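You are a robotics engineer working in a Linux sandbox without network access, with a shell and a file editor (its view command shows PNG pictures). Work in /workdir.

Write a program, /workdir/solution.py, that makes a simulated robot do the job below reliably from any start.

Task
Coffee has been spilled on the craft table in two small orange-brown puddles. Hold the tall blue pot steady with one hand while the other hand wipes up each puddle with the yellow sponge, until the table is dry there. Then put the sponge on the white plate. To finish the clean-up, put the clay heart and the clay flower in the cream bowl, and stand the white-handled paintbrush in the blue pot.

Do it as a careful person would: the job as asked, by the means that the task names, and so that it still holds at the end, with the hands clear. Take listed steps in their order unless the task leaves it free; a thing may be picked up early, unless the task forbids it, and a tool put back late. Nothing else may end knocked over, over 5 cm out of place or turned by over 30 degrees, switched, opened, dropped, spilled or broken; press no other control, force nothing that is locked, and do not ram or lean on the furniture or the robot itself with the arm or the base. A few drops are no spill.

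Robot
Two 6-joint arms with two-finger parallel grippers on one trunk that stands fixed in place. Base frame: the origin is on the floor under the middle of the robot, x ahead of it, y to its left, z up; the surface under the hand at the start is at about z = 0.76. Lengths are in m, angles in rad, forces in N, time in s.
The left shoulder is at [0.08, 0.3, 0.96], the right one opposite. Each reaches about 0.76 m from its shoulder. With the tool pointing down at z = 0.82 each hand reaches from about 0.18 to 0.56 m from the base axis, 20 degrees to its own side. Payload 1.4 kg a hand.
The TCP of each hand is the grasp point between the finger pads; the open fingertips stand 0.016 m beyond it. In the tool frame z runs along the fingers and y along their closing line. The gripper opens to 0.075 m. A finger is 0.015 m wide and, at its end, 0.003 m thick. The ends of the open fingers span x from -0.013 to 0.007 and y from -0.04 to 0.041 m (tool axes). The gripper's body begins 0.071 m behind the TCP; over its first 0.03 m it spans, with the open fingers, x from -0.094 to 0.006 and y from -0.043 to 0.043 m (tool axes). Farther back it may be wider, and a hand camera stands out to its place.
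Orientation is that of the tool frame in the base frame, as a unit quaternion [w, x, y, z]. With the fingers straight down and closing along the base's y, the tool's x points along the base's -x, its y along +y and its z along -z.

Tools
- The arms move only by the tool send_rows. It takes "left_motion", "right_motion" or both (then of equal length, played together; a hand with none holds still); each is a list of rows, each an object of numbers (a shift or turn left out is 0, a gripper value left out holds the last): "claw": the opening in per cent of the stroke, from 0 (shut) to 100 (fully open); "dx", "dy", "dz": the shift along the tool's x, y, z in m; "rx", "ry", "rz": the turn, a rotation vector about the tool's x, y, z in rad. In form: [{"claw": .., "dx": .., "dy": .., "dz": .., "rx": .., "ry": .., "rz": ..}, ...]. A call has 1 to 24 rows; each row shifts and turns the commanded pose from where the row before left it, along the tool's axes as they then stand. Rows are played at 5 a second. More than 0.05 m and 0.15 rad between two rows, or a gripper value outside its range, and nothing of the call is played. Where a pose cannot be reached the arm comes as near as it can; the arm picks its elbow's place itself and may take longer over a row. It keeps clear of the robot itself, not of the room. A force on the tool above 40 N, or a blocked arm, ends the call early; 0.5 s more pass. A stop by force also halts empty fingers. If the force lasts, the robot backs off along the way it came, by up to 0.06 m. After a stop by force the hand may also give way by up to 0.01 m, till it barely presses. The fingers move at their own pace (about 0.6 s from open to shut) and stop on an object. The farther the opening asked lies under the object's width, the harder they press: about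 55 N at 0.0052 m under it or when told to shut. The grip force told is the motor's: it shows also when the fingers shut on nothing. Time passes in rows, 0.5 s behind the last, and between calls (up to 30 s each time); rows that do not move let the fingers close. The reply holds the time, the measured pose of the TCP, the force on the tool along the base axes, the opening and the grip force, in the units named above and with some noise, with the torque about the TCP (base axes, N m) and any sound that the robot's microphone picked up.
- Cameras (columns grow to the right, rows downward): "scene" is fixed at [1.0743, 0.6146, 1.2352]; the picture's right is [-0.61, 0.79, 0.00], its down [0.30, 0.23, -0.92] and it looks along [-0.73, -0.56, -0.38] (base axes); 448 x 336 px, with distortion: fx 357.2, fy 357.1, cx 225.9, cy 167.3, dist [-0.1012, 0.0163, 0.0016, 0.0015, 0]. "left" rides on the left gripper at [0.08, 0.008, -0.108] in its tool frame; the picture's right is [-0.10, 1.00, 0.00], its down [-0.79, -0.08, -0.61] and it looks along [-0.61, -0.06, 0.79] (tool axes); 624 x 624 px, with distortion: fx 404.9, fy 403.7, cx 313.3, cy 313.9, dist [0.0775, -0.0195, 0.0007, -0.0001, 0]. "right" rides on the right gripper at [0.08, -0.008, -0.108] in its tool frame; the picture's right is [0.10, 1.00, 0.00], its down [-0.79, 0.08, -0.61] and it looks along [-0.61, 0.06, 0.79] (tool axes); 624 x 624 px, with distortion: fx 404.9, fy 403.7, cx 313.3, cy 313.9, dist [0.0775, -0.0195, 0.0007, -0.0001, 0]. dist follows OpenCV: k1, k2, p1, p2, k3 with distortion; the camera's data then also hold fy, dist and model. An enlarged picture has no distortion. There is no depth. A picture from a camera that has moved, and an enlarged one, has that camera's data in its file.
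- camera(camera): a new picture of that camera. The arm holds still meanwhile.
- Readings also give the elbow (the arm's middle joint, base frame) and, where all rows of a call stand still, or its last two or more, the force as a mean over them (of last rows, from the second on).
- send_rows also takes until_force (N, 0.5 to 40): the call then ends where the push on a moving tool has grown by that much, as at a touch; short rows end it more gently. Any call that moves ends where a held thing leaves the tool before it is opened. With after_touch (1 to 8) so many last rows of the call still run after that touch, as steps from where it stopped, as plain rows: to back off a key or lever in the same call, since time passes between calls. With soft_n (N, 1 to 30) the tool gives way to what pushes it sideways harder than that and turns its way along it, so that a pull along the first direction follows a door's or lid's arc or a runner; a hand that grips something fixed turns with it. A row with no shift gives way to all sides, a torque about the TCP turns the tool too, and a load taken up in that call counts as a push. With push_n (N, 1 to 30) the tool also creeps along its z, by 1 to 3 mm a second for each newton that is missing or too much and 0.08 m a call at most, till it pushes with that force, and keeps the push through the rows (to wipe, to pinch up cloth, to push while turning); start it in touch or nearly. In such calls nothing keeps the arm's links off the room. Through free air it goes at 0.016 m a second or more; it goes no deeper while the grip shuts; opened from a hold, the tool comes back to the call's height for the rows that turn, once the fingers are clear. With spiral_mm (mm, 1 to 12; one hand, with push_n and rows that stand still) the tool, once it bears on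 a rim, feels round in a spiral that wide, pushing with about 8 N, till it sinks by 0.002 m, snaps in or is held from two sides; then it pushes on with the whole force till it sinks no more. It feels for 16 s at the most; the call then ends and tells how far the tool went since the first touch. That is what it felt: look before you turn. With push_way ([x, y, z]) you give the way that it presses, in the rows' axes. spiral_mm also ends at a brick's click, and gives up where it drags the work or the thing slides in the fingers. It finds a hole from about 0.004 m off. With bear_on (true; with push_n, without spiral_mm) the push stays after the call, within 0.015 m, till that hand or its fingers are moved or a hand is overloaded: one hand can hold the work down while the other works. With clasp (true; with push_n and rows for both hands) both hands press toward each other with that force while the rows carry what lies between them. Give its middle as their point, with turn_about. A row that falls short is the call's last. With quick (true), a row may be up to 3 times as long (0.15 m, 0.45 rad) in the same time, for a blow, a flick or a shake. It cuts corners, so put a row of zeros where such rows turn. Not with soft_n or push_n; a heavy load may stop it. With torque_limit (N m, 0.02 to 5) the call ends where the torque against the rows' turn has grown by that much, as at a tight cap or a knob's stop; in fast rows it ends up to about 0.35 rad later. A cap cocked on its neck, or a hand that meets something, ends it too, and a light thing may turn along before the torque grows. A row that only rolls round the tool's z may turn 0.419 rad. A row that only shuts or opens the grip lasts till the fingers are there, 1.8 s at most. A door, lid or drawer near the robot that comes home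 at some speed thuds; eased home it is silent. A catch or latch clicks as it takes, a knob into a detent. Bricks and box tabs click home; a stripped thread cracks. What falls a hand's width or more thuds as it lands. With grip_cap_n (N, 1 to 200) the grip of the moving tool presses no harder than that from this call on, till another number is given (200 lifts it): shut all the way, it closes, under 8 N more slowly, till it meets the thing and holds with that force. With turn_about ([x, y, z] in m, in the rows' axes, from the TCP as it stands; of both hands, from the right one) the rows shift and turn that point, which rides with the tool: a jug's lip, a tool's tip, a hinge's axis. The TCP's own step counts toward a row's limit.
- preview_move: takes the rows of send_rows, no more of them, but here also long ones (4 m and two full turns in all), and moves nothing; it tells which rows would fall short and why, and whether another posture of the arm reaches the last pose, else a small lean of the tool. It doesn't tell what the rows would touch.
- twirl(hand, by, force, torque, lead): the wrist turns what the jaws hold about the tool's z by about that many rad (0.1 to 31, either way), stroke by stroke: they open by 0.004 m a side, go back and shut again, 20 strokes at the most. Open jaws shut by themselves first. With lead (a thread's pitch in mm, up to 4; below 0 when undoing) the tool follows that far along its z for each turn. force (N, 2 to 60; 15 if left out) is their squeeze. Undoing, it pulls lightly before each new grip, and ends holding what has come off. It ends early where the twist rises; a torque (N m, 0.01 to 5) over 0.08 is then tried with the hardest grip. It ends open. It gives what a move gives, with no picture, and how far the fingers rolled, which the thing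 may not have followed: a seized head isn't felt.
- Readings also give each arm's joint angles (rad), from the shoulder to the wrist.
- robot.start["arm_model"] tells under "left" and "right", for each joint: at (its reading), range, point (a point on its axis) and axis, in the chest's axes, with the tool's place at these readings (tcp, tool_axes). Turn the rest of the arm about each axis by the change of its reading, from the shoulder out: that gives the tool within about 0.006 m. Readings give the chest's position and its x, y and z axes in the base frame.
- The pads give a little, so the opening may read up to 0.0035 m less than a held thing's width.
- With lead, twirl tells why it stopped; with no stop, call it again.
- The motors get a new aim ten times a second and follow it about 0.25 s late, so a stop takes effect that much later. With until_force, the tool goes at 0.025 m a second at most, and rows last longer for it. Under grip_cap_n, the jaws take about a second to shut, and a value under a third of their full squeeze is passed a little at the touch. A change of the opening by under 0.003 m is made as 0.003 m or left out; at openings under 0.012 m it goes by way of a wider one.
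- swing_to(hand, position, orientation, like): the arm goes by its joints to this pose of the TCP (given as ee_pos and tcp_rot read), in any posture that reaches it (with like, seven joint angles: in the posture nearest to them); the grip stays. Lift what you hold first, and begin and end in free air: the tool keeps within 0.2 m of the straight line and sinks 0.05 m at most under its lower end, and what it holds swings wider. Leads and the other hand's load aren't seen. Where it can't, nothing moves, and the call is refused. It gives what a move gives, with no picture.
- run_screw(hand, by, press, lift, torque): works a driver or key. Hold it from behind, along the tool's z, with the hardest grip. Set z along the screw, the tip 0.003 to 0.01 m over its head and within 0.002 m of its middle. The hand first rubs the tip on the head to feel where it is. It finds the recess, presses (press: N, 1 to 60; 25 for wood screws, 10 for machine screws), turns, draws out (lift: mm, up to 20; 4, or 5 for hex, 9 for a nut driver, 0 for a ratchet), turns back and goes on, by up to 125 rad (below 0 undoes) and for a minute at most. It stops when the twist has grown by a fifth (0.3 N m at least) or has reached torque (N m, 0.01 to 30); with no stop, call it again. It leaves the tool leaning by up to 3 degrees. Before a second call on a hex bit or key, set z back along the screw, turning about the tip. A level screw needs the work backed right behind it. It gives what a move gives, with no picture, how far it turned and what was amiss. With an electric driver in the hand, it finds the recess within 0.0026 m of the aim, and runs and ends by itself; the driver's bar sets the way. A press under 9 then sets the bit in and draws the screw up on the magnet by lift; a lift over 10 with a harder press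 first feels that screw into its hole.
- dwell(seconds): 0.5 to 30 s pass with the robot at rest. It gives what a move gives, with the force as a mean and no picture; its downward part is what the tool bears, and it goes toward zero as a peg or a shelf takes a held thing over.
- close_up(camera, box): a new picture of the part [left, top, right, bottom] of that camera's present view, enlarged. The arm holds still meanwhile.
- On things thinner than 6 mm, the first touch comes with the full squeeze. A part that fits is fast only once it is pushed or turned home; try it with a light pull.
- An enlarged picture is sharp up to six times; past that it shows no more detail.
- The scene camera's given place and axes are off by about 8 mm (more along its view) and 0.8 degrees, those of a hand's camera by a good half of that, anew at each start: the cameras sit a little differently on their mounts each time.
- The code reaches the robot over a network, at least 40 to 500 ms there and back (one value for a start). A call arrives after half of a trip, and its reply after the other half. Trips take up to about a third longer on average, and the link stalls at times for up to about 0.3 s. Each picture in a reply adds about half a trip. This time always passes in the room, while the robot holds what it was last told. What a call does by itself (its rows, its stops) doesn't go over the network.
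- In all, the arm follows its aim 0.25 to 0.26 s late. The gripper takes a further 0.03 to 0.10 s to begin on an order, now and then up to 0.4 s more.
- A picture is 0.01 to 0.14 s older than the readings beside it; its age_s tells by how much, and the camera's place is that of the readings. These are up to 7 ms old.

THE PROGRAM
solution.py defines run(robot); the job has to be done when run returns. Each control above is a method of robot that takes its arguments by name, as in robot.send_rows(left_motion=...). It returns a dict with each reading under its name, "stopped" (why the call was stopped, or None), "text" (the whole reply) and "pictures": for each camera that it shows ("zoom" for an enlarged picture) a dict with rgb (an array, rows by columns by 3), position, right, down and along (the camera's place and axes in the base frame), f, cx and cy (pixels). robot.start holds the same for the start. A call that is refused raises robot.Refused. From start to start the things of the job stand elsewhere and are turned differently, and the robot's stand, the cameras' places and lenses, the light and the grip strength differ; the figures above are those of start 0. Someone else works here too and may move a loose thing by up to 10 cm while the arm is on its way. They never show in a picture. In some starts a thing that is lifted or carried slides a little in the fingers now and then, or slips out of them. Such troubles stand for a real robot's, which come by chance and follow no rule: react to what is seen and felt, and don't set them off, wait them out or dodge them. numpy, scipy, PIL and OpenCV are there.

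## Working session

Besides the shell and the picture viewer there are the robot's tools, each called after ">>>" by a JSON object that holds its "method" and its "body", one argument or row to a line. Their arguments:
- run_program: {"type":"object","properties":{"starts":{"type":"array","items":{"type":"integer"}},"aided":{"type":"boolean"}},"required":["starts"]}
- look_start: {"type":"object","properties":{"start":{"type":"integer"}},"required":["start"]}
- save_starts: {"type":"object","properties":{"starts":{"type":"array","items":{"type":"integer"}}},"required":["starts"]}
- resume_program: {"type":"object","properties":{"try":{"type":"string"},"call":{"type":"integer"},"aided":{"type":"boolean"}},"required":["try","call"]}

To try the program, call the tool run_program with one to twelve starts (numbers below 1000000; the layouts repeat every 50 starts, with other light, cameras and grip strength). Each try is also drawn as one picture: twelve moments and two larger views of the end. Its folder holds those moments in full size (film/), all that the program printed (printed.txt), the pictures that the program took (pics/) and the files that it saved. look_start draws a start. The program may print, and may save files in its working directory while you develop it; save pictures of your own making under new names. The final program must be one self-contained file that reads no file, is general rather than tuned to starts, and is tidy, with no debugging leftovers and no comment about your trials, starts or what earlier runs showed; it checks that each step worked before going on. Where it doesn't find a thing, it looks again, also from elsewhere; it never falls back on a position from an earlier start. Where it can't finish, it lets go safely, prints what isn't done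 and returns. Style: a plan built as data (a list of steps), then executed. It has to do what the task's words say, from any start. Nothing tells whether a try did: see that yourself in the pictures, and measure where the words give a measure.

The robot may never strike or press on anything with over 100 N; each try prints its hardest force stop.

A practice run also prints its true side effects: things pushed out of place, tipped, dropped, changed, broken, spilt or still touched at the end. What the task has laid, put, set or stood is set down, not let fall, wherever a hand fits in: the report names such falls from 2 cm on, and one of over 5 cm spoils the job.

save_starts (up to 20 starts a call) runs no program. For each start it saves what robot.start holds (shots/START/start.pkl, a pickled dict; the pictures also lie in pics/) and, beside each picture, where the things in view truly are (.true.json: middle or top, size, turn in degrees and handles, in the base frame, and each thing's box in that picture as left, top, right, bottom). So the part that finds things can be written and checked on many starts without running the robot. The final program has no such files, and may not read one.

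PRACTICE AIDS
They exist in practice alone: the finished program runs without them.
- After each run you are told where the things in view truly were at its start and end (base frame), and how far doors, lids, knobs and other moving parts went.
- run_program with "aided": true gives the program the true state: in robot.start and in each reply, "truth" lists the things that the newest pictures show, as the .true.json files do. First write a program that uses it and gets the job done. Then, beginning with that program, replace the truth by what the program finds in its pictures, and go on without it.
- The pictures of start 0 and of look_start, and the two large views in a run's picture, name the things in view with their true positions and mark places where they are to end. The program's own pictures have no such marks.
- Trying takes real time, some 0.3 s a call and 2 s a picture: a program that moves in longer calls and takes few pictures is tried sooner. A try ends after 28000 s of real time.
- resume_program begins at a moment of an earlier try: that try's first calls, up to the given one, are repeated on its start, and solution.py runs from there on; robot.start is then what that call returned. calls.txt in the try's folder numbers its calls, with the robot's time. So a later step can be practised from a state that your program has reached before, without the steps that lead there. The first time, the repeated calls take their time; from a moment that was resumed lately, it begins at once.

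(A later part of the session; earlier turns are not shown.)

View /tmp/a.png

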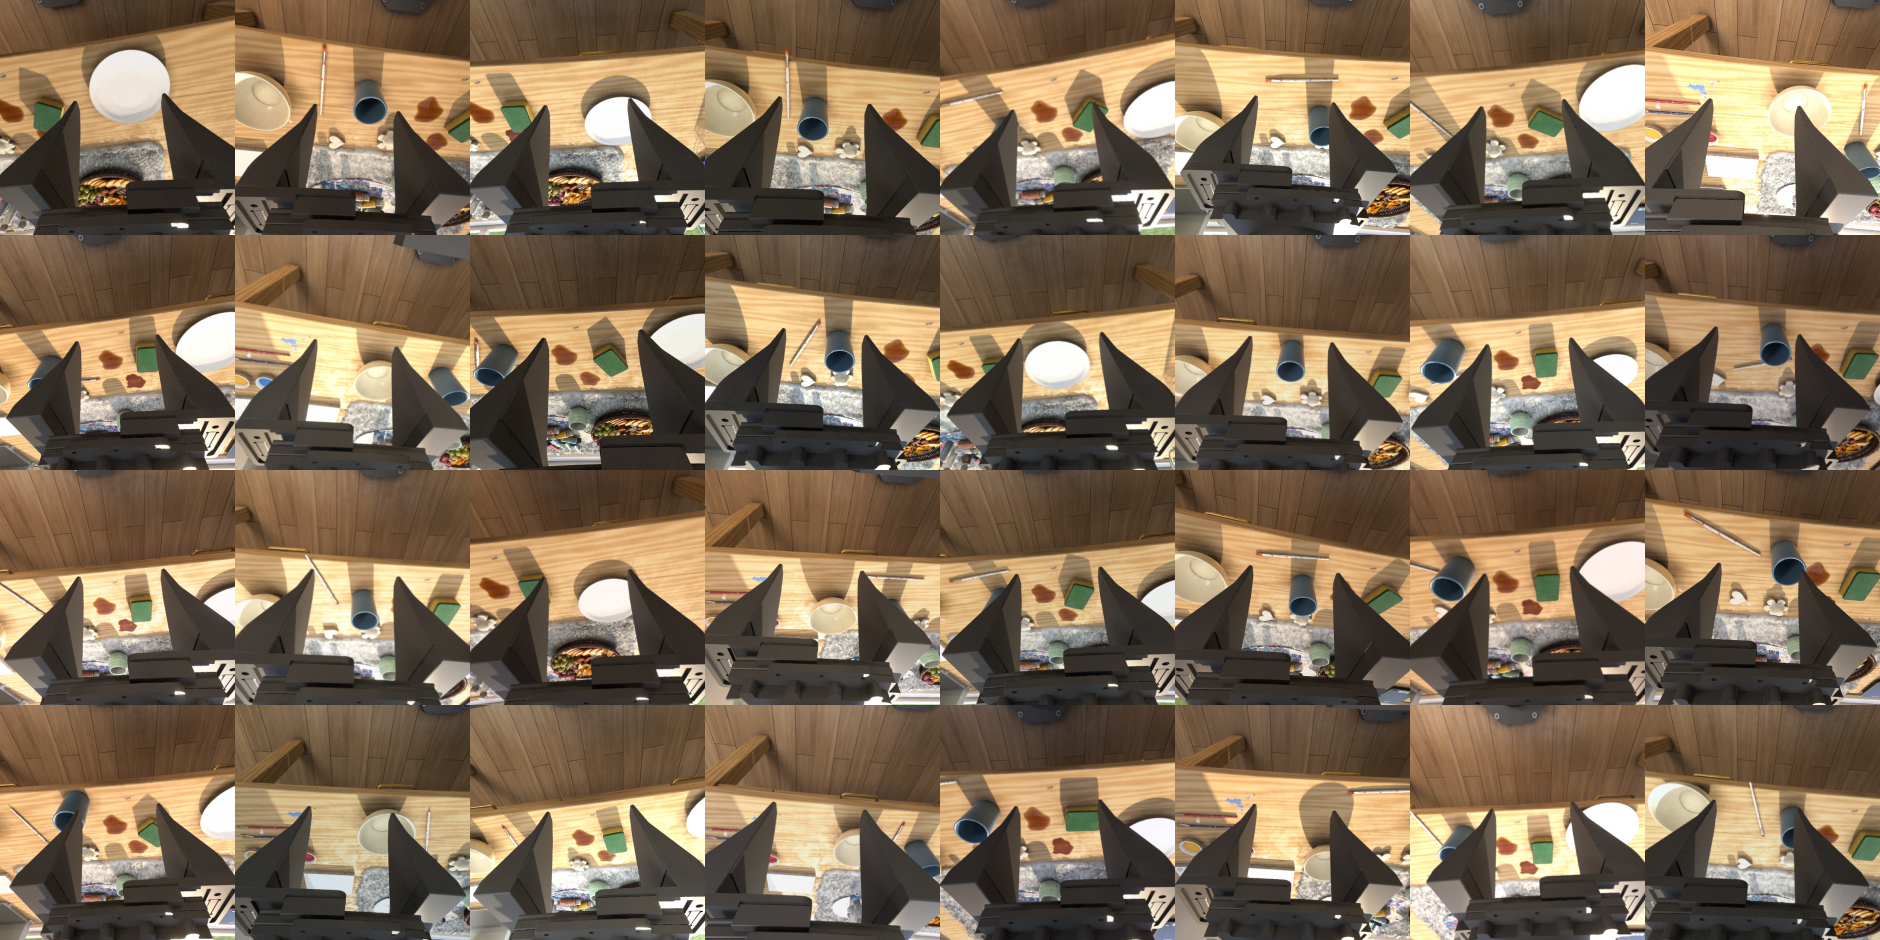

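```bash
cd /workdir && ls && wc -l parts/*.py dev/*.py && cat parts/p1_kin.py
```

```text
dev
out
parts
pics
runs
shots
solution.py
start0
   186 parts/p1_kin.py
   173 parts/p2_view.py
   278 parts/p3_find.py
    84 parts/p4_room.py
   103 parts/p5_arm.py
   286 parts/p6_plan.py
   141 parts/p7_look.py
   180 parts/p8_steps.py
    56 parts/p9_run.py
    60 dev/ba0.py
    29 dev/ba1.py
    18 dev/ba2.py
    69 dev/base.py
    16 dev/e2.py
    17 dev/e3.py
    10 dev/e4.py
    13 dev/e5.py
    18 dev/e6.py
    43 dev/e7.py
     7 dev/ed.py
    17 dev/kin0.py
    18 dev/layouts.py
    17 dev/lib.py
    15 dev/overview.py
    26 dev/rec.py
    14 dev/sheet.py
    10 dev/show.py
    23 dev/t_cal.py
    14 dev/t_false.py
    14 dev/t_find.py
    13 dev/t_ov.py
    26 dev/t_plan.py
    17 dev/t_shape.py
    10 dev/t_stiff.py
    61 dev/trace.py
    39 dev/truepose.py
  2121 total
"""Clean up the craft table: wipe the coffee, then put away sponge, clay pieces and brush.

The program first calibrates both arms from overlapping pictures of the table.  All
later poses are 4 x 4 matrices in that corrected base frame.  The job is the list PLAN
at the end of the file; each step looks, acts, and checks its own result.
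"""
from dataclasses import dataclass, field, replace
from functools import lru_cache
from itertools import combinations, product

import cv2
import numpy as np
from scipy.optimize import least_squares
from scipy.spatial import cKDTree
from scipy.spatial.distance import cdist
from scipy.spatial.transform import Rotation

# --------------------------------------------------------------------------- poses

TABLE = 0.76
SIDE = {"left": 1, "right": -1}
DEG = np.pi / 180


def turn(axis, angle):
    """Rotation about the axis 'x', 'y' or 'z'; an array of angles gives an array of poses."""
    angle = np.asarray(angle, float)
    i, j = {"x": (1, 2), "y": (2, 0), "z": (0, 1)}[axis]
    pose = np.tile(np.eye(4), angle.shape + (1, 1))
    pose[..., i, i] = pose[..., j, j] = np.cos(angle)
    pose[..., j, i] = np.sin(angle)
    pose[..., i, j] = -np.sin(angle)
    return pose


def shift(x=0.0, y=0.0, z=0.0):
    way = np.stack(np.broadcast_arrays(x, y, z), -1)
    pose = np.tile(np.eye(4), way.shape[:-1] + (1, 1))
    pose[..., :3, 3] = way
    return pose


def make_pose(position, rotation):
    pose = shift(*position)
    pose[:3, :3] = rotation.as_matrix()
    return pose


def twist_pose(twist):
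    return make_pose(twist[:3], Rotation.from_rotvec(twist[3:]))


def twist_between(a, b):
    """Shift and rotation vector that lead from pose a to pose b, in a's axes."""
    step = np.linalg.inv(a) @ b
    return np.r_[step[:3, 3], Rotation.from_matrix(step[:3, :3]).as_rotvec()]


def apply(pose, points):
    return points @ np.swapaxes(pose[..., :3, :3], -1, -2) + pose[..., None, :3, 3]


def at_height(xy, z):
    xy = np.asarray(xy, float)
    return np.concatenate([xy, np.broadcast_to(z, xy.shape[:-1])[..., None]], -1)


def heading(angle):
    return np.stack([np.cos(angle), np.sin(angle)], -1)


def norm(vectors):
    return np.linalg.norm(vectors, axis=-1)


def wrap(angle, period=2 * np.pi):
    return (angle + period / 2) % period - period / 2


def every(*choices):
    """All combinations of the choices, as one array for each of them."""
    return np.array(list(product(*choices)), float).T


def tool_pose(position, yaw, tilt, bank=0.0, roll=0.0):
    """Fingers down and then swung forward by tilt, where forward is the heading yaw."""
    place = shift(*np.moveaxis(np.asarray(position, float), -1, 0))
    return place @ turn("z", yaw) @ turn("x", bank) @ turn("y", np.pi - tilt) @ turn("z", roll)


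# ---------------------------------------------------------------------- kinematics
# Joint angles are kept with the right arm's signs for both arms.

SHOULDER = {hand: np.array([0.06, 0.3 * side, 0.96]) for hand, side in SIDE.items()}
SHOULDER_OUT, UPPER_ARM, FOREARM, WRIST_LINK = 0.02, 0.264, (0.245, 0.06), 0.074
WRIST_TO_TOOL = turn("y", np.pi / 2) @ shift(0.044, 0, 0.1663)
JOINT_LOW = np.array([-1.5, -1.536, 0.035, -1.536, 0.035, -2.059])
JOINT_HIGH = np.array([1.5, 2.059, 3.054, 1.536, 3.106, 2.059])
STRAIGHT_ELBOW = np.arctan2(FOREARM[1], FOREARM[0])


def link_frames(hand, q):
    """Frames at the elbow, the wrist's pitch joint, the wrist's centre and the tool."""
    q = np.moveaxis(q, -1, 0)
    elbow = (shift(*SHOULDER[hand]) @ turn("z", q[0]) @ shift(SHOULDER_OUT)
             @ turn("y", q[1]) @ shift(z=UPPER_ARM))
    pitch = elbow @ turn("y", q[2] - np.pi / 2) @ shift(FOREARM[0], 0, FOREARM[1])
    wrist = pitch @ turn("y", q[3]) @ shift(WRIST_LINK)
    tool = wrist @ turn("z", np.pi / 2 - q[4]) @ turn("x", q[5]) @ WRIST_TO_TOOL
    return elbow, pitch, wrist, tool


def forward(hand, q):
    return link_frames(hand, q)[-1]


def inverse(hand, pose):
    """Joint angles for the pose; out of reach, the elbow comes out straight."""
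    wrist = pose @ np.linalg.inv(WRIST_TO_TOOL)
    x, y, z = np.moveaxis(wrist[..., :3, 3] - SHOULDER[hand], -1, 0)
    base = np.arctan2(y, x)
    m = turn("z", -base) @ wrist
    pitch = np.arctan2(-m[..., 2, 0], m[..., 0, 0])
    out = np.hypot(x, y) - SHOULDER_OUT - WRIST_LINK * np.cos(pitch)
    up = z + WRIST_LINK * np.sin(pitch)
    fore = np.hypot(*FOREARM)
    cos = np.clip((out**2 + up**2 - UPPER_ARM**2 - fore**2) / (2 * UPPER_ARM * fore), -1, 1)
    bend = np.arccos(cos)
    shoulder = np.arctan2(out, up) - np.arctan2(fore * np.sin(bend), UPPER_ARM + fore * cos)
    elbow = bend + STRAIGHT_ELBOW
    return np.stack([base, shoulder, elbow, pitch - shoulder - elbow + np.pi / 2,
                     np.arccos(np.clip(m[..., 1, 0], -1, 1)),
                     np.arctan2(-m[..., 1, 2], m[..., 1, 1])], -1)


def azimuth(hand, point):
    return np.arctan2(point[1] - SHOULDER[hand][1], point[0] - SHOULDER[hand][0])


def joint_room(q):
    """Angle left to the nearest joint limit, or to a nearly straight elbow."""
    room = np.minimum(q - JOINT_LOW, JOINT_HIGH - q).min(-1)
    return np.minimum(room, q[..., 2] - STRAIGHT_ELBOW - 0.4)


class ArmModel:
    """How an arm and its camera truly stand, against what the motors read.

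    The values are six joint offsets, four sags under the arm's weight, the camera's
    shift and turn on its mount, and a shift of the whole arm.
    """
    EXPECTED = np.r_[np.zeros(6), 0.019, 0.012, 0.008, 0.01, np.zeros(9)]
    SPREAD = np.r_[[0.003] * 3, [0.05] * 3, 0.005, 0.005, 0.002, 0.003,
                   [0.006] * 3, [0.007] * 3, [0.03] * 3]

    def __init__(self, hand, values=EXPECTED):
        self.hand, self.values = hand, values.copy()

    def joint_error(self, q):
        fore = q[..., 1] + q[..., 2] - np.pi / 2
        wrist = np.cos(fore + q[..., 3]) * np.sin(q[..., 4])
        elbow = 0.25 * np.cos(fore - STRAIGHT_ELBOW) + 0.085 * wrist
        loads = np.stack([0.4 * np.sin(q[..., 1]) + elbow, elbow, wrist,
                          np.cos(q[..., 4]) * np.sin(fore + q[..., 3])], -1)
        error = np.zeros_like(q) + self.values[:6]
        error[..., 1:5] += loads * self.values[6:10]
        return error

    def pose(self, q):
        """The true tool pose at these readings."""
        return shift(*self.values[16:]) @ forward(self.hand, q + self.joint_error(q))

    def joints(self, pose):
        """The readings at which the tool truly has this pose."""
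        q = inverse(self.hand, shift(*-self.values[16:]) @ pose)
        return q - self.joint_error(q)

    def mount(self):
        """The camera's pose in the tool frame."""
        side = SIDE[self.hand]
        axes = [[-0.0974 * side, 0.9952, 0.0], [-0.7873, -0.077 * side, -0.6117],
                [-0.6088, -0.0596 * side, 0.7911]]
        return make_pose(self.values[10:13] + [0.08, 0.0078 * side, -0.108],
                         Rotation.from_rotvec(self.values[13:16]) * Rotation.from_matrix(axes).inv())
```

```bash
cd /workdir && cat parts/p2_view.py
```

```text
# ------------------------------------------------------------------------ pictures

def blur(image, sigma):
    return cv2.GaussianBlur(np.asarray(image, np.float32), (0, 0), sigma)


def grow(mask, pixels):
    """The mask widened by so many pixels, or narrowed if the number is negative."""
    disc = cv2.getStructuringElement(cv2.MORPH_ELLIPSE, (2 * abs(pixels) + 1,) * 2)
    return (cv2.dilate if pixels > 0 else cv2.erode)(mask.astype(np.uint8), disc) > 0


class Grid:
    """A patch of the table seen from above: rows run along x, columns along y."""

    def __init__(self, low, high, step):
        self.low, self.step = np.asarray(low, float), step
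        self.xy = np.stack(np.meshgrid(*(np.arange(a, b, step) for a, b in zip(low, high)),
                                       indexing="ij"), -1)
        self.shape = self.xy.shape[:2]


class View:
    """A picture, the true pose of its camera, and the pixels that the hand leaves free."""

    def __init__(self, picture, hand=None):
        self.rgb, self.hand = np.ascontiguousarray(picture["rgb"]), hand
        self.focal = np.array([picture["f"], picture.get("fy", picture["f"])])
        self.centre = np.array([picture["cx"], picture["cy"]])
        self.dist = np.array(picture.get("dist", np.zeros(5)), float)
        axes = Rotation.from_matrix([picture["right"], picture["down"], picture["along"]]).inv()
        self.pose = make_pose(picture["position"], axes)
        self.free = np.ones(self.rgb.shape[:2], np.uint8)
        if hand:
            self.joints = inverse(hand, self.pose @ np.linalg.inv(ArmModel(hand).mount()))

    def project(self, points):
        """Pixels of base-frame points; those far outside the lens's field go far off the picture."""
        x, y, z = np.moveaxis((points - self.pose[:3, 3]) @ self.pose[:3, :3], -1, 0)
        x, y = x / np.maximum(z, 1e-3), y / np.maximum(z, 1e-3)
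        k1, k2, p1, p2, _ = self.dist
        r = np.minimum(x * x + y * y, 1.5)
        gain = 1 + k1 * r + k2 * r * r + np.clip(2 * (p1 * y + p2 * x), -0.01, 0.01)
        return np.stack([x * gain + p2 * r, y * gain + p1 * r], -1) * self.focal + self.centre

    def rays(self, pixels):
        """Directions in the camera's own axes."""
        lens = np.array([[self.focal[0], 0, self.centre[0]], [0, self.focal[1], self.centre[1]], [0, 0, 1]])
        flat = cv2.undistortPoints(np.array(pixels, float).reshape(-1, 1, 2), lens, self.dist)
        return at_height(flat[:, 0], 1.0)

    def footprint(self, points):
        """Length of a level surface at these points that one pixel covers."""
        way = self.pose[:3, 3] - points
        return (way**2).sum(-1) / np.maximum(way[..., 2], 1e-4) / self.focal[0]

    def from_above(self, image, grid, z):
        """The image laid on the level plane z, and where that is really seen."""
        points = at_height(grid.xy, z)
        pixels = self.project(points).astype(np.float32)
        seen = cv2.remap(self.free, pixels, None, cv2.INTER_NEAREST) > 0
        steep = self.pose[2, 3] - z > 0.3 * norm(grid.xy - self.pose[:2, 3])
        flat = cv2.remap(image, pixels, None, cv2.INTER_LINEAR, borderMode=cv2.BORDER_REPLICATE)
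        return flat, seen & steep & (self.footprint(points) < 0.003)


def meet_level(poses, rays, z):
    """Where rays, given in the axes of their cameras' poses, meet the level plane z."""
    way = (poses[..., :3, :3] @ rays[..., None])[..., 0]
    return poses[..., :2, 3] + way[..., :2] * ((z - poses[..., 2, 3]) / way[..., 2])[..., None]


# --------------------------------------------------------------------- calibration

OPEN_TIPS = np.array([[0.0053, -0.0385, 0.016], [0.0053, 0.0385, 0.016]])


def gripper_mask(views):
    """Pixels that stay dark and grey in all these views of one hand at one opening."""
    images = np.array([blur(view.rgb, 1) for view in views])
    dark = ((images.max(-1) < 125) & (np.ptp(images, axis=-1) < 36)).all(0)
    _, labels = cv2.connectedComponents(grow(grow(dark, -1), 1).astype(np.uint8))
    low = labels[len(labels) * 2 // 3:]
    return np.isin(labels, 1 + np.flatnonzero(np.bincount(low.ravel())[1:] > 2000))


def fingertip_rays(view, mask):
    """Camera rays to the two open fingertips: the highest points of the gripper's mask."""
    mask = mask.copy()
    tips = []
    for _ in range(2):
        row = mask.any(1).argmax()
        first = mask[row].argmax()
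        near = np.flatnonzero(mask[row:row + 2].any(0) & (abs(np.arange(mask.shape[1]) - first) < 12))
        tips.append([near.mean() if len(near) else 0, row - 0.5])
        mask[:, max(first - 110, 0):first + 110] = False
    return view.rays(sorted(tips))


def table_features(view):
    """Marks on the table in a view: their places, descriptors and camera rays."""
    grid = Grid((0.28, -0.75), (0.86, 0.75), 0.001)
    flat, seen = view.from_above(view.rgb, grid, TABLE)

    def smooth(image, sigma):
        return blur(image * seen, sigma) / (blur(seen, sigma) + 1e-4)

    light = np.log(flat[..., 1:].mean(-1) + 10)
    detail = smooth(light, 1.2) - smooth(light, 6)
    detail *= seen / np.sqrt(smooth(detail**2, 10) + 1e-4)
    grey = np.clip(128 + 45 * detail, 0, 255).astype(np.uint8)
    sift = cv2.SIFT_create(2500, contrastThreshold=0.02, edgeThreshold=15)
    spots = sorted({(*k.pt, max(k.size, 4)) for k in sift.detect(grey, grow(seen, -7).astype(np.uint8))})
    if len(spots) < 20:
        return None
    spots, descriptors = sift.compute(grey, [cv2.KeyPoint(*spot, 0) for spot in spots])
    xy = grid.low + np.array([spot.pt[::-1] for spot in spots]) * grid.step
    return xy, descriptors, (at_height(xy, TABLE) - view.pose[:3, 3]) @ view.pose[:3, :3]


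def match_views(views):
    """Marks seen in two views: both views' numbers and both rays."""
    features = [table_features(view) for view in views]
    matches = []
    for i, j in combinations([k for k, found in enumerate(features) if found], 2):
        (xy_a, desc_a, rays_a), (xy_b, desc_b, rays_b) = features[i], features[j]
        near = (norm(xy_a[:, None] - xy_b) < 0.09).astype(np.uint8)
        pairs = np.array([(m[0].queryIdx, m[0].trainIdx)
                          for m in cv2.BFMatcher().knnMatch(desc_a, desc_b, 2, mask=near)
                          if len(m) == 2 and m[0].distance < min(250, 0.72 * m[1].distance)])
        if len(pairs) < 15:
            continue
        _, agree = cv2.findHomography(xy_a[pairs[:, 0]], xy_b[pairs[:, 1]], cv2.RANSAC, 0.003)
        if agree is not None and agree.sum() >= 15:
            pairs = pairs[agree.ravel() > 0]
            matches += [(i, j, rays_a[a], rays_b[b]) for a, b in pairs[::1 + len(pairs) // 120]]
    return [np.array(column) for column in zip(*matches)]


def fit_arms(views, matches, tips):
    """Arm models under which all views agree on the table, and the typical miss that is left."""
    first, second, rays_a, rays_b = matches
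    size = len(ArmModel.SPREAD)
    joints = np.array([view.joints for view in views])
    is_left = np.array([view.hand == "left" for view in views])[:, None, None]

    def models(x):
        return {hand: ArmModel(hand, ArmModel.EXPECTED + ArmModel.SPREAD * x[k * size:(k + 1) * size])
                for k, hand in enumerate(SIDE)}

    def misses(x):
        poses = np.where(is_left, *(model.pose(joints) @ model.mount() for model in models(x).values()))
        apart = meet_level(poses[first], rays_a, TABLE) - meet_level(poses[second], rays_b, TABLE)
        height = (poses[first, 2, 3] + poses[second, 2, 3]) / 2 - TABLE
        return apart * (0.3 / height)[:, None]

    def residuals(x, weight):
        parts = [x, (misses(x) * weight).ravel()]
        for hand, model in models(x).items():
            q = np.mean([view.joints for view in views if view.hand == hand], 0)
            parts.append((model.pose(q) - forward(hand, q))[:3, 3] / 0.005)
            if hand in tips:
                seen = meet_level(model.mount(), tips[hand], OPEN_TIPS[:, 2])
                parts.append((seen - OPEN_TIPS[:, :2]).ravel() / 0.0004)
        return np.concatenate(parts)

    x = np.zeros(2 * size)
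    for scale in (0.1, 0.005, 0.002, 0.0015):
        weight = 1 / np.hypot(1, norm(misses(x)) / scale)[:, None] / 0.006
        x = least_squares(residuals, x, args=(weight,), max_nfev=6).x
    return models(x), np.median(norm(misses(x)))
```

```bash
cd /workdir && cat parts/p3_find.py
```

```text
# -------------------------------------------------------------------------- things

def draw_outline(discs=(), polygon=None):
    """Evenly spaced points round a union of discs (x, y, r) and a polygon, all given in mm."""
    canvas = np.zeros((1000, 1000), np.uint8)
    for x, y, r in discs:
        cv2.circle(canvas, (round(500 + 4 * x), round(500 + 4 * y)), round(4 * r), 1, -1)
    if polygon:
        cv2.fillPoly(canvas, [np.round(500 + 4 * np.array(polygon)).astype(np.int32)], 1)
    contour = cv2.findContours(canvas, cv2.RETR_EXTERNAL, cv2.CHAIN_APPROX_NONE)[0][0][:, 0]
    return (contour[::max(len(contour) // 100, 6)] - 500) / 4000


@dataclass(frozen=True, eq=False)
class Shape:
    """What a thing looks like from above, and the room that it takes."""
    outline: np.ndarray     # its most telling level edge
    level: float            # height of that edge over the table
    colour: str             # colour map that is high inside the edge
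    period: float           # turn after which it looks the same; 0 if it is round
    match: float            # least score of a true find
    solids: tuple           # upright cylinders (x, y, radius, height) that cover it

    @property
    def size(self):
        return norm(self.outline).max()

    @property
    def points(self):
        return np.vstack([at_height(self.outline[::3], 0.0), at_height(self.outline[1::3], self.level)])


PETALS = ((-26.3, -10.7, 10.3), (-22.3, 17, 12.2), (3.1, 27, 12.6),
          (24.1, 1.2, 12.1), (15.6, -28.9, 9.4), (-12.8, -28.5, 11.1))
DOME = (-2, -5, 23)
BRUSH_HALF = 0.093          # the bristles are at the brush's +x end
SHAPES = {
    "pot": Shape(draw_outline([(0, 0, 34)]), 0.094, "blue", 0, 0.68, ((0, 0, 0.036, 0.095),)),
    "bowl": Shape(draw_outline([(0, 0, 74)]), 0.067, "cream", 0, 0.64, ((0, 0, 0.075, 0.068),)),
    "plate": Shape(draw_outline([(0, 0, 99.5)]), 0.019, "white", 0, 0.65, ((0, 0, 0.1, 0.02),)),
    "sponge": Shape(draw_outline(polygon=[(-44.5, -30), (44.5, -30), (44.5, 30), (-44.5, 30)]),
                    0.031, "green", np.pi, 0.62,
                    tuple((x, y, 0.018, 0.032) for x in (-0.03, 0, 0.03) for y in (-0.014, 0.014))),
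    "flower": Shape(draw_outline(PETALS + (DOME,)), 0.013, "pale", 2 * np.pi, 0.55,
                    ((0, 0, 0.04, 0.014), (-0.002, -0.005, 0.022, 0.035))),
    "heart": Shape(draw_outline([(-14.3, 11.2, 14.2), (14.3, 11.2, 14.2)],
                                [(0, -26), (24, 0.8), (0, 11), (-24, 0.8)]),
                   0.012, "pale", 2 * np.pi, 0.7, ((0, 0.003, 0.03, 0.012),)),
    "brush": Shape(draw_outline(polygon=[(-93, -2), (93, -3.5), (93, 3.5), (-93, 2)]),
                   0.004, "pale", 2 * np.pi, 0.7,
                   tuple((x, 0, 0.006, 0.007) for x in np.linspace(-0.09, 0.09, 15))),
}
STANDING_BRUSH = (0, 0, 0.068, 0.175)       # the room over the pot that it may lean into


@dataclass(eq=False)
class Thing:
    name: str
    xy: np.ndarray
    yaw: float
    base: float = 0.0       # height of its underside over the table
    score: float = 1.0
    in_view: float = 1.0    # share of it that the pictures showed
    contents: tuple = ()    # solids of what has been put in it

    def is_sure(self, least_in_view=0.7, strictness=1.0):
        return self.in_view > least_in_view and self.score > strictness * SHAPES[self.name].match * self.in_view

    @property
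    def rim(self):
        return apply(self.pose, at_height(SHAPES[self.name].outline[::5], SHAPES[self.name].level))

    @property
    def pose(self):
        return shift(*self.xy, TABLE + self.base) @ turn("z", self.yaw)

    @property
    def solids(self):
        solids = np.array(SHAPES[self.name].solids + self.contents, float)
        solids[:, :2] = apply(self.pose, at_height(solids[:, :2], 0.0))[:, :2]
        return solids + (0, 0, 0, self.base)

    def hull(self):
        ring = heading(np.linspace(0, 2 * np.pi, 16, endpoint=False))
        return np.vstack([at_height((x, y) + r * ring, TABLE + z)
                          for x, y, r, height in self.solids for z in (0, height)])


# ------------------------------------------------------------------ finding things

WORK_AREA = ((0.22, -0.7), (0.8, 0.68))


def ramp(value, low, high):
    return np.clip((value - low) / (high - low), 0, 1)


def colour_maps(rgb, seen):
    """How much each pixel has each colour, from 0 to 1, judged against the wood in the picture."""
    red, green, blue = np.moveaxis(np.log(rgb + 6), -1, 0)
    warm, cool = red - green, blue - green
    wood = seen & (warm > 0) & (warm < 0.4) & (cool < -0.25) & (cool > -0.8) & (green > 4.6)
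    wood_warm, wood_cool = np.median([warm[wood], cool[wood]], 1) if wood.sum() > 200 else (0.22, -0.45)
    light = ramp(green, 4.2, 4.6) * ramp(warm, -0.12, -0.04)
    return {"blue": ramp(blue - red, 0.05, 0.3) * ramp(green, 5.2, 4.8),
            "green": ramp(-np.maximum(warm, cool), 0.1, 0.3),
            "white": ramp(cool / wood_cool, 0.5, 0.3) * ramp(green, 4.7, 5.1),
            "pale": ramp(cool / wood_cool, 0.85, 0.55) * light,
            "cream": ramp(cool / wood_cool, 1.15, 0.85) * light,
            "red": ramp(warm - wood_warm, 0.1, 0.3),
            "wood": wood * ramp(cool / wood_cool, 0.6, 0.8)}


def edge_field(rgb):
    """Strength and direction of edges as complex numbers, with the angle doubled."""
    light = np.log(rgb + 20)
    slope = cv2.Sobel(light, -1, 0, 1, scale=1 / 8) + 1j * cv2.Sobel(light, -1, 1, 0, scale=1 / 8)
    tensor = (slope**2).mean(-1)
    return tensor / (abs(tensor) + 0.025**2)


def top_views(views, grid, z, hiders=()):
    """For each view: the plane z from above, where it is seen, and how much the view counts there."""
    points = at_height(grid.xy, z)
    for view in views:
        open_to_view = np.ones_like(view.free)
        for thing in hiders:
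            pixels = np.clip(view.project(thing.hull()), -5000, 5000).astype(np.int32)
            cv2.fillConvexPoly(open_to_view, cv2.convexHull(pixels), 0)
        footprint = view.footprint(points)
        smooth = blur(view.rgb, np.clip(0.4 * grid.step / footprint.min(), 0.5, 4))
        flat, seen = view.from_above(np.dstack([smooth, open_to_view]), grid, z)
        seen = grow(seen & (flat[..., 3] > 0.5), -1)
        if seen.any():
            yield np.ascontiguousarray(flat[..., :3]), seen, seen / (footprint**2 + 0.0007**2)


def evidence(name, views, grid, others, base):
    """Layers over the grid, averaged over the views: two of edges, the thing's colour, red, and 'seen'."""
    shape = SHAPES[name]
    hiders = [thing for thing in others if SHAPES[thing.name].level > shape.level + 0.015]
    total = np.zeros(grid.shape + (5,), np.float32)
    for flat, seen, weight in top_views(views, grid, TABLE + base + shape.level, hiders):
        colours, edges = colour_maps(flat, seen), edge_field(blur(flat, 0.0007 / grid.step))
        colour = colours[shape.colour].astype(np.float32)
        if name == "brush":                     # keep only what is thin
            disc = cv2.getStructuringElement(cv2.MORPH_ELLIPSE, (round(0.018 / grid.step) | 1,) * 2)
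            colour = cv2.morphologyEx(colour, cv2.MORPH_TOPHAT, disc)
        total += np.dstack([edges.real, edges.imag, colour, colours["red"], seen]) * weight[..., None]
    return total / np.maximum(total[..., 4:], 1e-6)


def probes(name, yaw):
    """Points about a thing's middle, and the weight of each evidence layer at each of them."""
    def group(points, *weights):
        return points, np.stack(np.broadcast_arrays(*weights, points[:, 0])[:-1], -1) / len(points)

    def stretch(start, end, y=0.0):
        return np.linspace((start, y), (end, y), round((end - start) / 0.002))

    if name == "brush":
        groups = [group(stretch(-0.092, 0.05), 0, 0, 0.65, 0), group(stretch(0.079, 0.091), 0, 0, -0.1, 0.4),
                  group(stretch(-0.108, -0.095), 0, 0, -0.1, -0.1), group(stretch(0.06, 0.073), 0, 0, 0, -0.2),
                  *(group(stretch(-0.09, 0.09, y), 0, 0, -0.2, 0) for y in (-0.007, 0.007))]
    else:
        outline = SHAPES[name].outline
        along = np.roll(outline, -1, 0) - np.roll(outline, 1, 0)
        across = 2 * (np.arctan2(along[:, 1], along[:, 0]) + yaw) + np.pi
        groups = [group(outline, 0.7 * np.cos(across), 0.7 * np.sin(across), 0, 0),
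                  group(np.vstack([outline[::2] * k for k in (0.3, 0.6, 0.85)]), 0, 0, 0.45, 0),
                  group(outline[::2] * (1 + 0.016 / norm(outline[::2]))[:, None], 0, 0, -0.25, 0)]
    points, weights = (np.vstack(part) for part in zip(*groups))
    return points @ turn("z", yaw)[:2, :2].T, weights


def search(name, views, grid, others, base):
    """The best place and turn for a thing on a coarse grid, off the other things."""
    layers = evidence(name, views, grid, others, base)
    reach = norm(probes(name, 0.0)[0]).max()
    half = int(reach / grid.step) + 2
    vacant = np.ones(grid.shape, bool)
    for x, y, radius, _ in (solid for thing in others for solid in thing.solids):
        vacant &= norm(grid.xy - (x, y)) > radius + 0.004
    best = Thing(name, grid.low, 0.0, base, -1.0)
    for yaw in np.arange(0, SHAPES[name].period or 1e-3, 2.5 * grid.step / reach):
        points, weights = probes(name, yaw)
        kernel = np.zeros((2 * half + 1, 2 * half + 1, 4), np.float32)
        np.add.at(kernel, tuple(np.round(points / grid.step + half).astype(int).T), weights)
        score = vacant * sum(cv2.filter2D(layers[..., k], -1, kernel[..., k], borderType=cv2.BORDER_CONSTANT)
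                             for k in np.flatnonzero(weights.any(0)))
        cell = np.unravel_index(score.argmax(), score.shape)
        if score[cell] > best.score:
            best = Thing(name, grid.xy[cell], yaw, base, score[cell])
    return best


def refine(thing, views, others):
    """The thing fitted finely, within some millimetres of where it was found."""
    shape, size = SHAPES[thing.name], SHAPES[thing.name].size
    grid = Grid(thing.xy - size - 0.04, thing.xy + size + 0.04, 0.001)
    layers = blur(evidence(thing.name, views, grid, others, thing.base), 0.8)
    moves = np.array(list(product(range(-3, 4), repeat=2)))
    for step in (0.0022, 0.001, 0.0004):
        options = []
        for yaw in thing.yaw + np.arange(-3, 4) * step / size if shape.period else [0.0]:
            points, weights = probes(thing.name, yaw)
            cells = ((thing.xy + step * moves[:, None] + points - grid.low) / grid.step).astype(np.float32)
            values = cv2.remap(layers, cells[..., 1], cells[..., 0], cv2.INTER_LINEAR)
            score = (values[..., :4] * weights).sum((1, 2))
            k = score.argmax()
            options.append(replace(thing, xy=thing.xy + step * moves[k], yaw=yaw, score=score[k],
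                                   in_view=values[k, :, 4].mean()))
        thing = max(options, key=lambda option: option.score)
    return thing


def find(name, views, others, area=WORK_AREA, base=0.0):
    return refine(search(name, views, Grid(*area, 0.002), others, base), views, others)


def brush_scores(view, poses):
    """How well a view shows the brush at each of these poses in space: a light shaft with a red tip."""
    red, green, blue = np.moveaxis(np.log(blur(view.rgb, 0.8) + 6), -1, 0)
    layers = np.dstack([green + blue, red - green, view.free])

    def ridge(layer, start, end):
        axis = apply(poses, np.linspace((start, 0, 0.004), (end, 0, 0.004), 3 + round((end - start) / 0.005)))
        aside = np.cross(poses[:, None, :3, 0], axis - view.pose[:3, 3])
        aside *= 0.007 / norm(aside)[..., None]
        left, middle, right = (cv2.remap(layers, view.project(axis + k * aside).astype(np.float32), None,
                                         cv2.INTER_LINEAR) for k in (-1, 0, 1))
        return (ramp((middle - np.maximum(left, right))[..., layer], 0.03, 0.35) * (middle[..., 2] > 0.99)).mean(1)

    return (0.6 * ridge(0, -0.09, 0.05) + 0.4 * ridge(1, 0.079, 0.09)
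            - 0.15 * ridge(1, 0.064, 0.073) - 0.15 * ridge(1, 0.096, 0.105))


def coffee_map(views, grid, things):
    """Where the table looks like coffee, where like wood, and where it is seen at all."""
    total = np.zeros(grid.shape + (3,), np.float32)
    for flat, seen, weight in top_views(views, grid, TABLE, things):
        colours = colour_maps(flat, seen)
        total += np.dstack([colours["red"], colours["wood"], seen]) * weight[..., None]
    return np.moveaxis(total / np.maximum(total[..., 2:], 1e-6) > 0.6, -1, 0)


def find_bare_table(views, things):
    """The x of the table's front edge, and of the mat that covers its far side."""
    grid = Grid((0.22, -0.3), (0.85, 0.3), 0.002)
    _, wood, seen = coffee_map(views, grid, things)
    bare = np.flatnonzero(wood.sum(1) > 0.4 * seen.sum(1))
    run = max(np.split(bare, 1 + np.flatnonzero(np.diff(bare) > 3)), key=len)
    return grid.xy[run[[0, -1]], 0, 0] if len(run) > 100 else None


def find_puddles(views, things, bare):
    """The points of each coffee-coloured patch that has bare wood round it, largest first."""
    grid = Grid((bare[0], WORK_AREA[0][1]), (bare[1], WORK_AREA[1][1]), 0.002)
    coffee, wood, seen = coffee_map(views, grid, things)
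    count, labels = cv2.connectedComponents(grow(grow(coffee, -2), 2).astype(np.uint8))
    puddles = []
    for patch in (labels == k for k in range(1, count)):
        round_it = grow(patch, 7) & ~grow(patch, 2) & seen
        if 0.0005 < patch.sum() * grid.step**2 < 0.012 and wood[round_it].sum() > 0.7 * round_it.sum():
            puddles.append(grid.xy[patch | grow(patch, 5) & ~seen])
    return sorted(puddles, key=len, reverse=True)


def stain_map(view, grid, things, dry):
    """How much warmer in colour each cell is than the dry wood beside it, and where that is seen."""
    for flat, seen, _ in top_views([view], grid, TABLE, things):
        warm = np.log((flat[..., 0] + 6) / (flat[..., 1] + 6))
        wood = dry & (colour_maps(flat, seen)["wood"] > 0.5)
        if wood.sum() > 300:
            return (warm - np.percentile(warm[wood], 90)) * seen, seen
    return np.zeros(grid.shape), np.zeros(grid.shape, bool)
```

```bash
cd /workdir && cat parts/p4_room.py parts/p5_arm.py
```

```text
# ----------------------------------------------------------------------- clearance
# The robot and what it holds are balls (x, y, z, radius); things are upright cylinders.

FULL_OPENING = 0.075
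FINGER_SLICES = ((0.0143, -0.008, 0.0034), (0.005, -0.015, 0.005), (-0.005, -0.024, 0.007),
                 (-0.017, -0.035, 0.011), (-0.03, -0.05, 0.016), (-0.044, -0.072, 0.022),
                 (-0.058, -0.094, 0.025))                        # z, far edge in x, thickness
HOLLOWS = {"pot": ((0, 0.004), (0.029, 0.004), (0.031, 0.095)),    # inner walls as (radius, height)
           "bowl": ((0, 0.008), (0.034, 0.008), (0.053, 0.022), (0.065, 0.043), (0.071, 0.068)),
           "plate": ((0, 0.009), (0.06, 0.009), (0.1, 0.02))}


def hand_balls(hand, opening):
    """The hand in the tool frame: fingers, slide, motors, and the camera on its stalk."""
    balls = [(x, side * (opening + thick) / 2, z, thick / 2)
             for side in (-1, 1) for z, edge, thick in FINGER_SLICES
             for x in np.linspace(edge + thick / 2, 0.0065 - thick / 2, 2 + int(-edge / 0.02))]
    balls += [(x, y, -0.08, 0.014) for x in np.linspace(-0.082, -0.006, 4) for y in (-0.032, 0, 0.032)]
    balls += [(-0.044, 0, z, 0.032) for z in (-0.11, -0.145, -0.18)]
    balls += [(x, 0.005 * SIDE[hand], -0.12, 0.008) for x in (0, 0.02, 0.04, 0.06)]
    return np.array(balls + [(0.086, 0.008 * SIDE[hand], -0.116, 0.019)])


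def place_balls(pose, balls):
    centres = apply(pose, balls[:, :3])
    return at_height(centres, balls[:, 3])


def arm_balls(hand, pose, balls):
    """The given balls of the tool frame, with those of wrist and forearm, in the base frame."""
    elbow, pitch, wrist, _ = link_frames(hand, inverse(hand, pose))
    return np.concatenate([place_balls(pose, balls),
                           place_balls(wrist, np.array([[0, 0, 0.06, 0.044]])),
                           place_balls(pitch, np.array([[0, 0, 0, 0.048]])),
                           place_balls(elbow, np.array([[x, 0, 0.06, 0.04] for x in (0.06, 0.12, 0.18)]))], -2)


def gap_to_things(balls, things):
    """Least distance from the balls to the things; leading axes of balls are kept."""
    gap = np.full(balls.shape[:-2], 1.0)
    up = balls[..., 2] - TABLE
    for thing in things:
        for k, (x, y, radius, height) in enumerate(thing.solids):
            out = np.hypot(balls[..., 0] - x, balls[..., 1] - y)
            beside, above = out - radius, up - height
            away = np.where((beside > 0) & (above > 0), np.hypot(beside, above), np.maximum(beside, above))
            if k == 0 and thing.name in HOLLOWS:
                wall = np.array(HOLLOWS[thing.name])
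                runs = np.diff(wall, axis=0) / norm(np.diff(wall, axis=0))[:, None]
                within = [(up - z) * dr - (out - r) * dz for (r, z), (dr, dz) in zip(wall, runs)]
                away = np.maximum(away, np.min(within, 0))
            gap = np.minimum(gap, (away - balls[..., 3]).min(-1))
    return gap


def gap_to_table(balls):
    return (balls[..., 2] - balls[..., 3]).min(-1) - TABLE


def gap_to_balls(balls, others):
    """Least distance from the balls to other balls, up to 0.06 m."""
    flat = balls.reshape(-1, 4)
    gap = np.full(len(flat), 0.06)
    near = np.isfinite(cKDTree(others[:, :3]).query(flat[:, :3], distance_upper_bound=0.15)[0])
    gap[near] = (cdist(flat[near, :3], others[:, :3]) - others[:, 3]).min(1) - flat[near, 3]
    return gap.reshape(balls.shape[:-1]).min(-1)


def line(start, end, step=0.015):
    """Poses from just after start to end, on a straight line and turning evenly."""
    twist = twist_between(start, end)
    count = max(1, int(np.ceil(max(norm(twist[:3]), 0.15 * norm(twist[3:])) / step)))
    return np.array([start @ twist_pose(twist * k / count) for k in range(1, count + 1)])


def joint_distance(change):
    return norm(change * (2, 2, 1.5, 1, 1, 1))


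def joint_line(start, end, step):
    count = max(1, int(np.ceil(joint_distance(end - start) / step)))
    return np.linspace(start, end, count + 1)[1:]


# ---------------------------------------------------------------------------- arms

class Trouble(Exception):
    """A step did not go as planned, and may be tried again."""


class Stuck(Exception):
    """A step cannot be done."""


class Arm:
    """One arm, moved and read in the corrected base frame."""
    LAG = np.array([0.015, 0.03, 0.03, 0.03, 0.02, 0.02])      # most that free joints trail their aim

    def __init__(self, robot, hand):
        self.robot, self.hand, self.model = robot, hand, ArmModel(hand)
        self.read(robot.start)
        self.aim = self.joints
        self.grasp = None
        self.way_out = []           # poses that lead back from a thing into free air

    def read(self, reply):
        w, x, y, z = reply[f"{self.hand}_tcp_rot"]
        self.joints = inverse(self.hand, make_pose(reply[f"{self.hand}_ee_pos"], Rotation.from_quat([x, y, z, w])))
        self.opening = reply[f"{self.hand}_grip_width"]
        self.squeeze = reply[f"{self.hand}_finger_force"]

    @property
    def pose(self):
        return self.model.pose(self.joints)

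    @property
    def balls(self):
        balls = hand_balls(self.hand, self.opening)
        return np.vstack([balls, at_height(self.grasp.load, 0.0)]) if self.grasp else balls

    def send(self, rows, **options):
        reply = self.robot.send_rows(**{f"{self.hand}_motion": rows}, **options)
        self.read(reply)
        if reply["stopped"] or "out of reach" in reply["text"]:
            self.aim = self.joints
            raise Trouble(reply["stopped"] or f"the {self.hand} hand fell short")

    def drive(self, path):
        """Play a path of joint readings."""
        while len(path):
            part, path = path[:24], path[24:]
            poses = forward(self.hand, np.array([self.aim, *part]))
            self.aim = part[-1]
            self.send([dict(zip(("dx", "dy", "dz", "rx", "ry", "rz"), twist_between(a, b).tolist()))
                       for a, b in zip(poses, poses[1:])])

    def follow(self, *poses, step=0.012):
        """Lead the aim through the poses on straight lines."""
        corners = [self.model.pose(self.aim), *poses]
        self.drive(self.model.joints(np.vstack([line(a, b, step) for a, b in zip(corners, corners[1:])])))

    def slide(self, pose, step=0.008):
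        """Go straight to the pose, keeping the lead that the aim now has over the soft joints."""
        lead = np.clip(self.aim - self.joints, -self.LAG, self.LAG)
        self.drive(self.model.joints(line(self.pose, pose, step)) + lead)

    def settle(self, pose, tolerance=0.0015):
        for _ in range(3):
            if norm(twist_between(self.pose, pose)[:3]) > tolerance:
                self.slide(pose)

    def grip(self, opening, force=200):
        self.send([{"claw": float(np.clip(100 * opening / FULL_OPENING, 0, 100))}, {"dx": 0}], grip_cap_n=force)

    def open_to(self, opening):
        if abs(self.opening - opening) > 0.002:
            self.grip(opening)

    def withdraw(self):
        way, self.way_out = self.way_out, []
        if way:
            self.follow(*way, step=0.01)

    def locate(self, view):
        """Give a view its true pose, and mask what the hand and its load hide in it."""
        tool = self.model.pose(view.joints)
        view.pose = tool @ self.model.mount()
        parts = [np.array(list(product((-0.094, 0.008), (-0.075, 0.075), (-0.056, -0.09))))]
        parts += [np.array([(x, side * y, z) for z, edge, thick in FINGER_SLICES + ((0.016, -0.008, 0.003),)
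                            for x in (edge, 0.0065) for y in (self.opening / 2, self.opening / 2 + thick)])
                  for side in (-1, 1)]
        if self.grasp:
            parts.append(1.15 * self.grasp.load)
        hidden = np.zeros_like(view.free)
        for part in parts:
            pixels = np.clip(view.project(apply(tool, part)), -9000, 9000).astype(np.int32)
            cv2.fillConvexPoly(hidden, cv2.convexHull(pixels), 1)
        view.free = (~grow(hidden, round(0.008 * view.focal[0]))).astype(np.uint8)
        return view

    def picture(self):
        return View(self.robot.camera(camera=self.hand)["pictures"][self.hand], self.hand)

    def look(self):
        return self.locate(self.picture())
```

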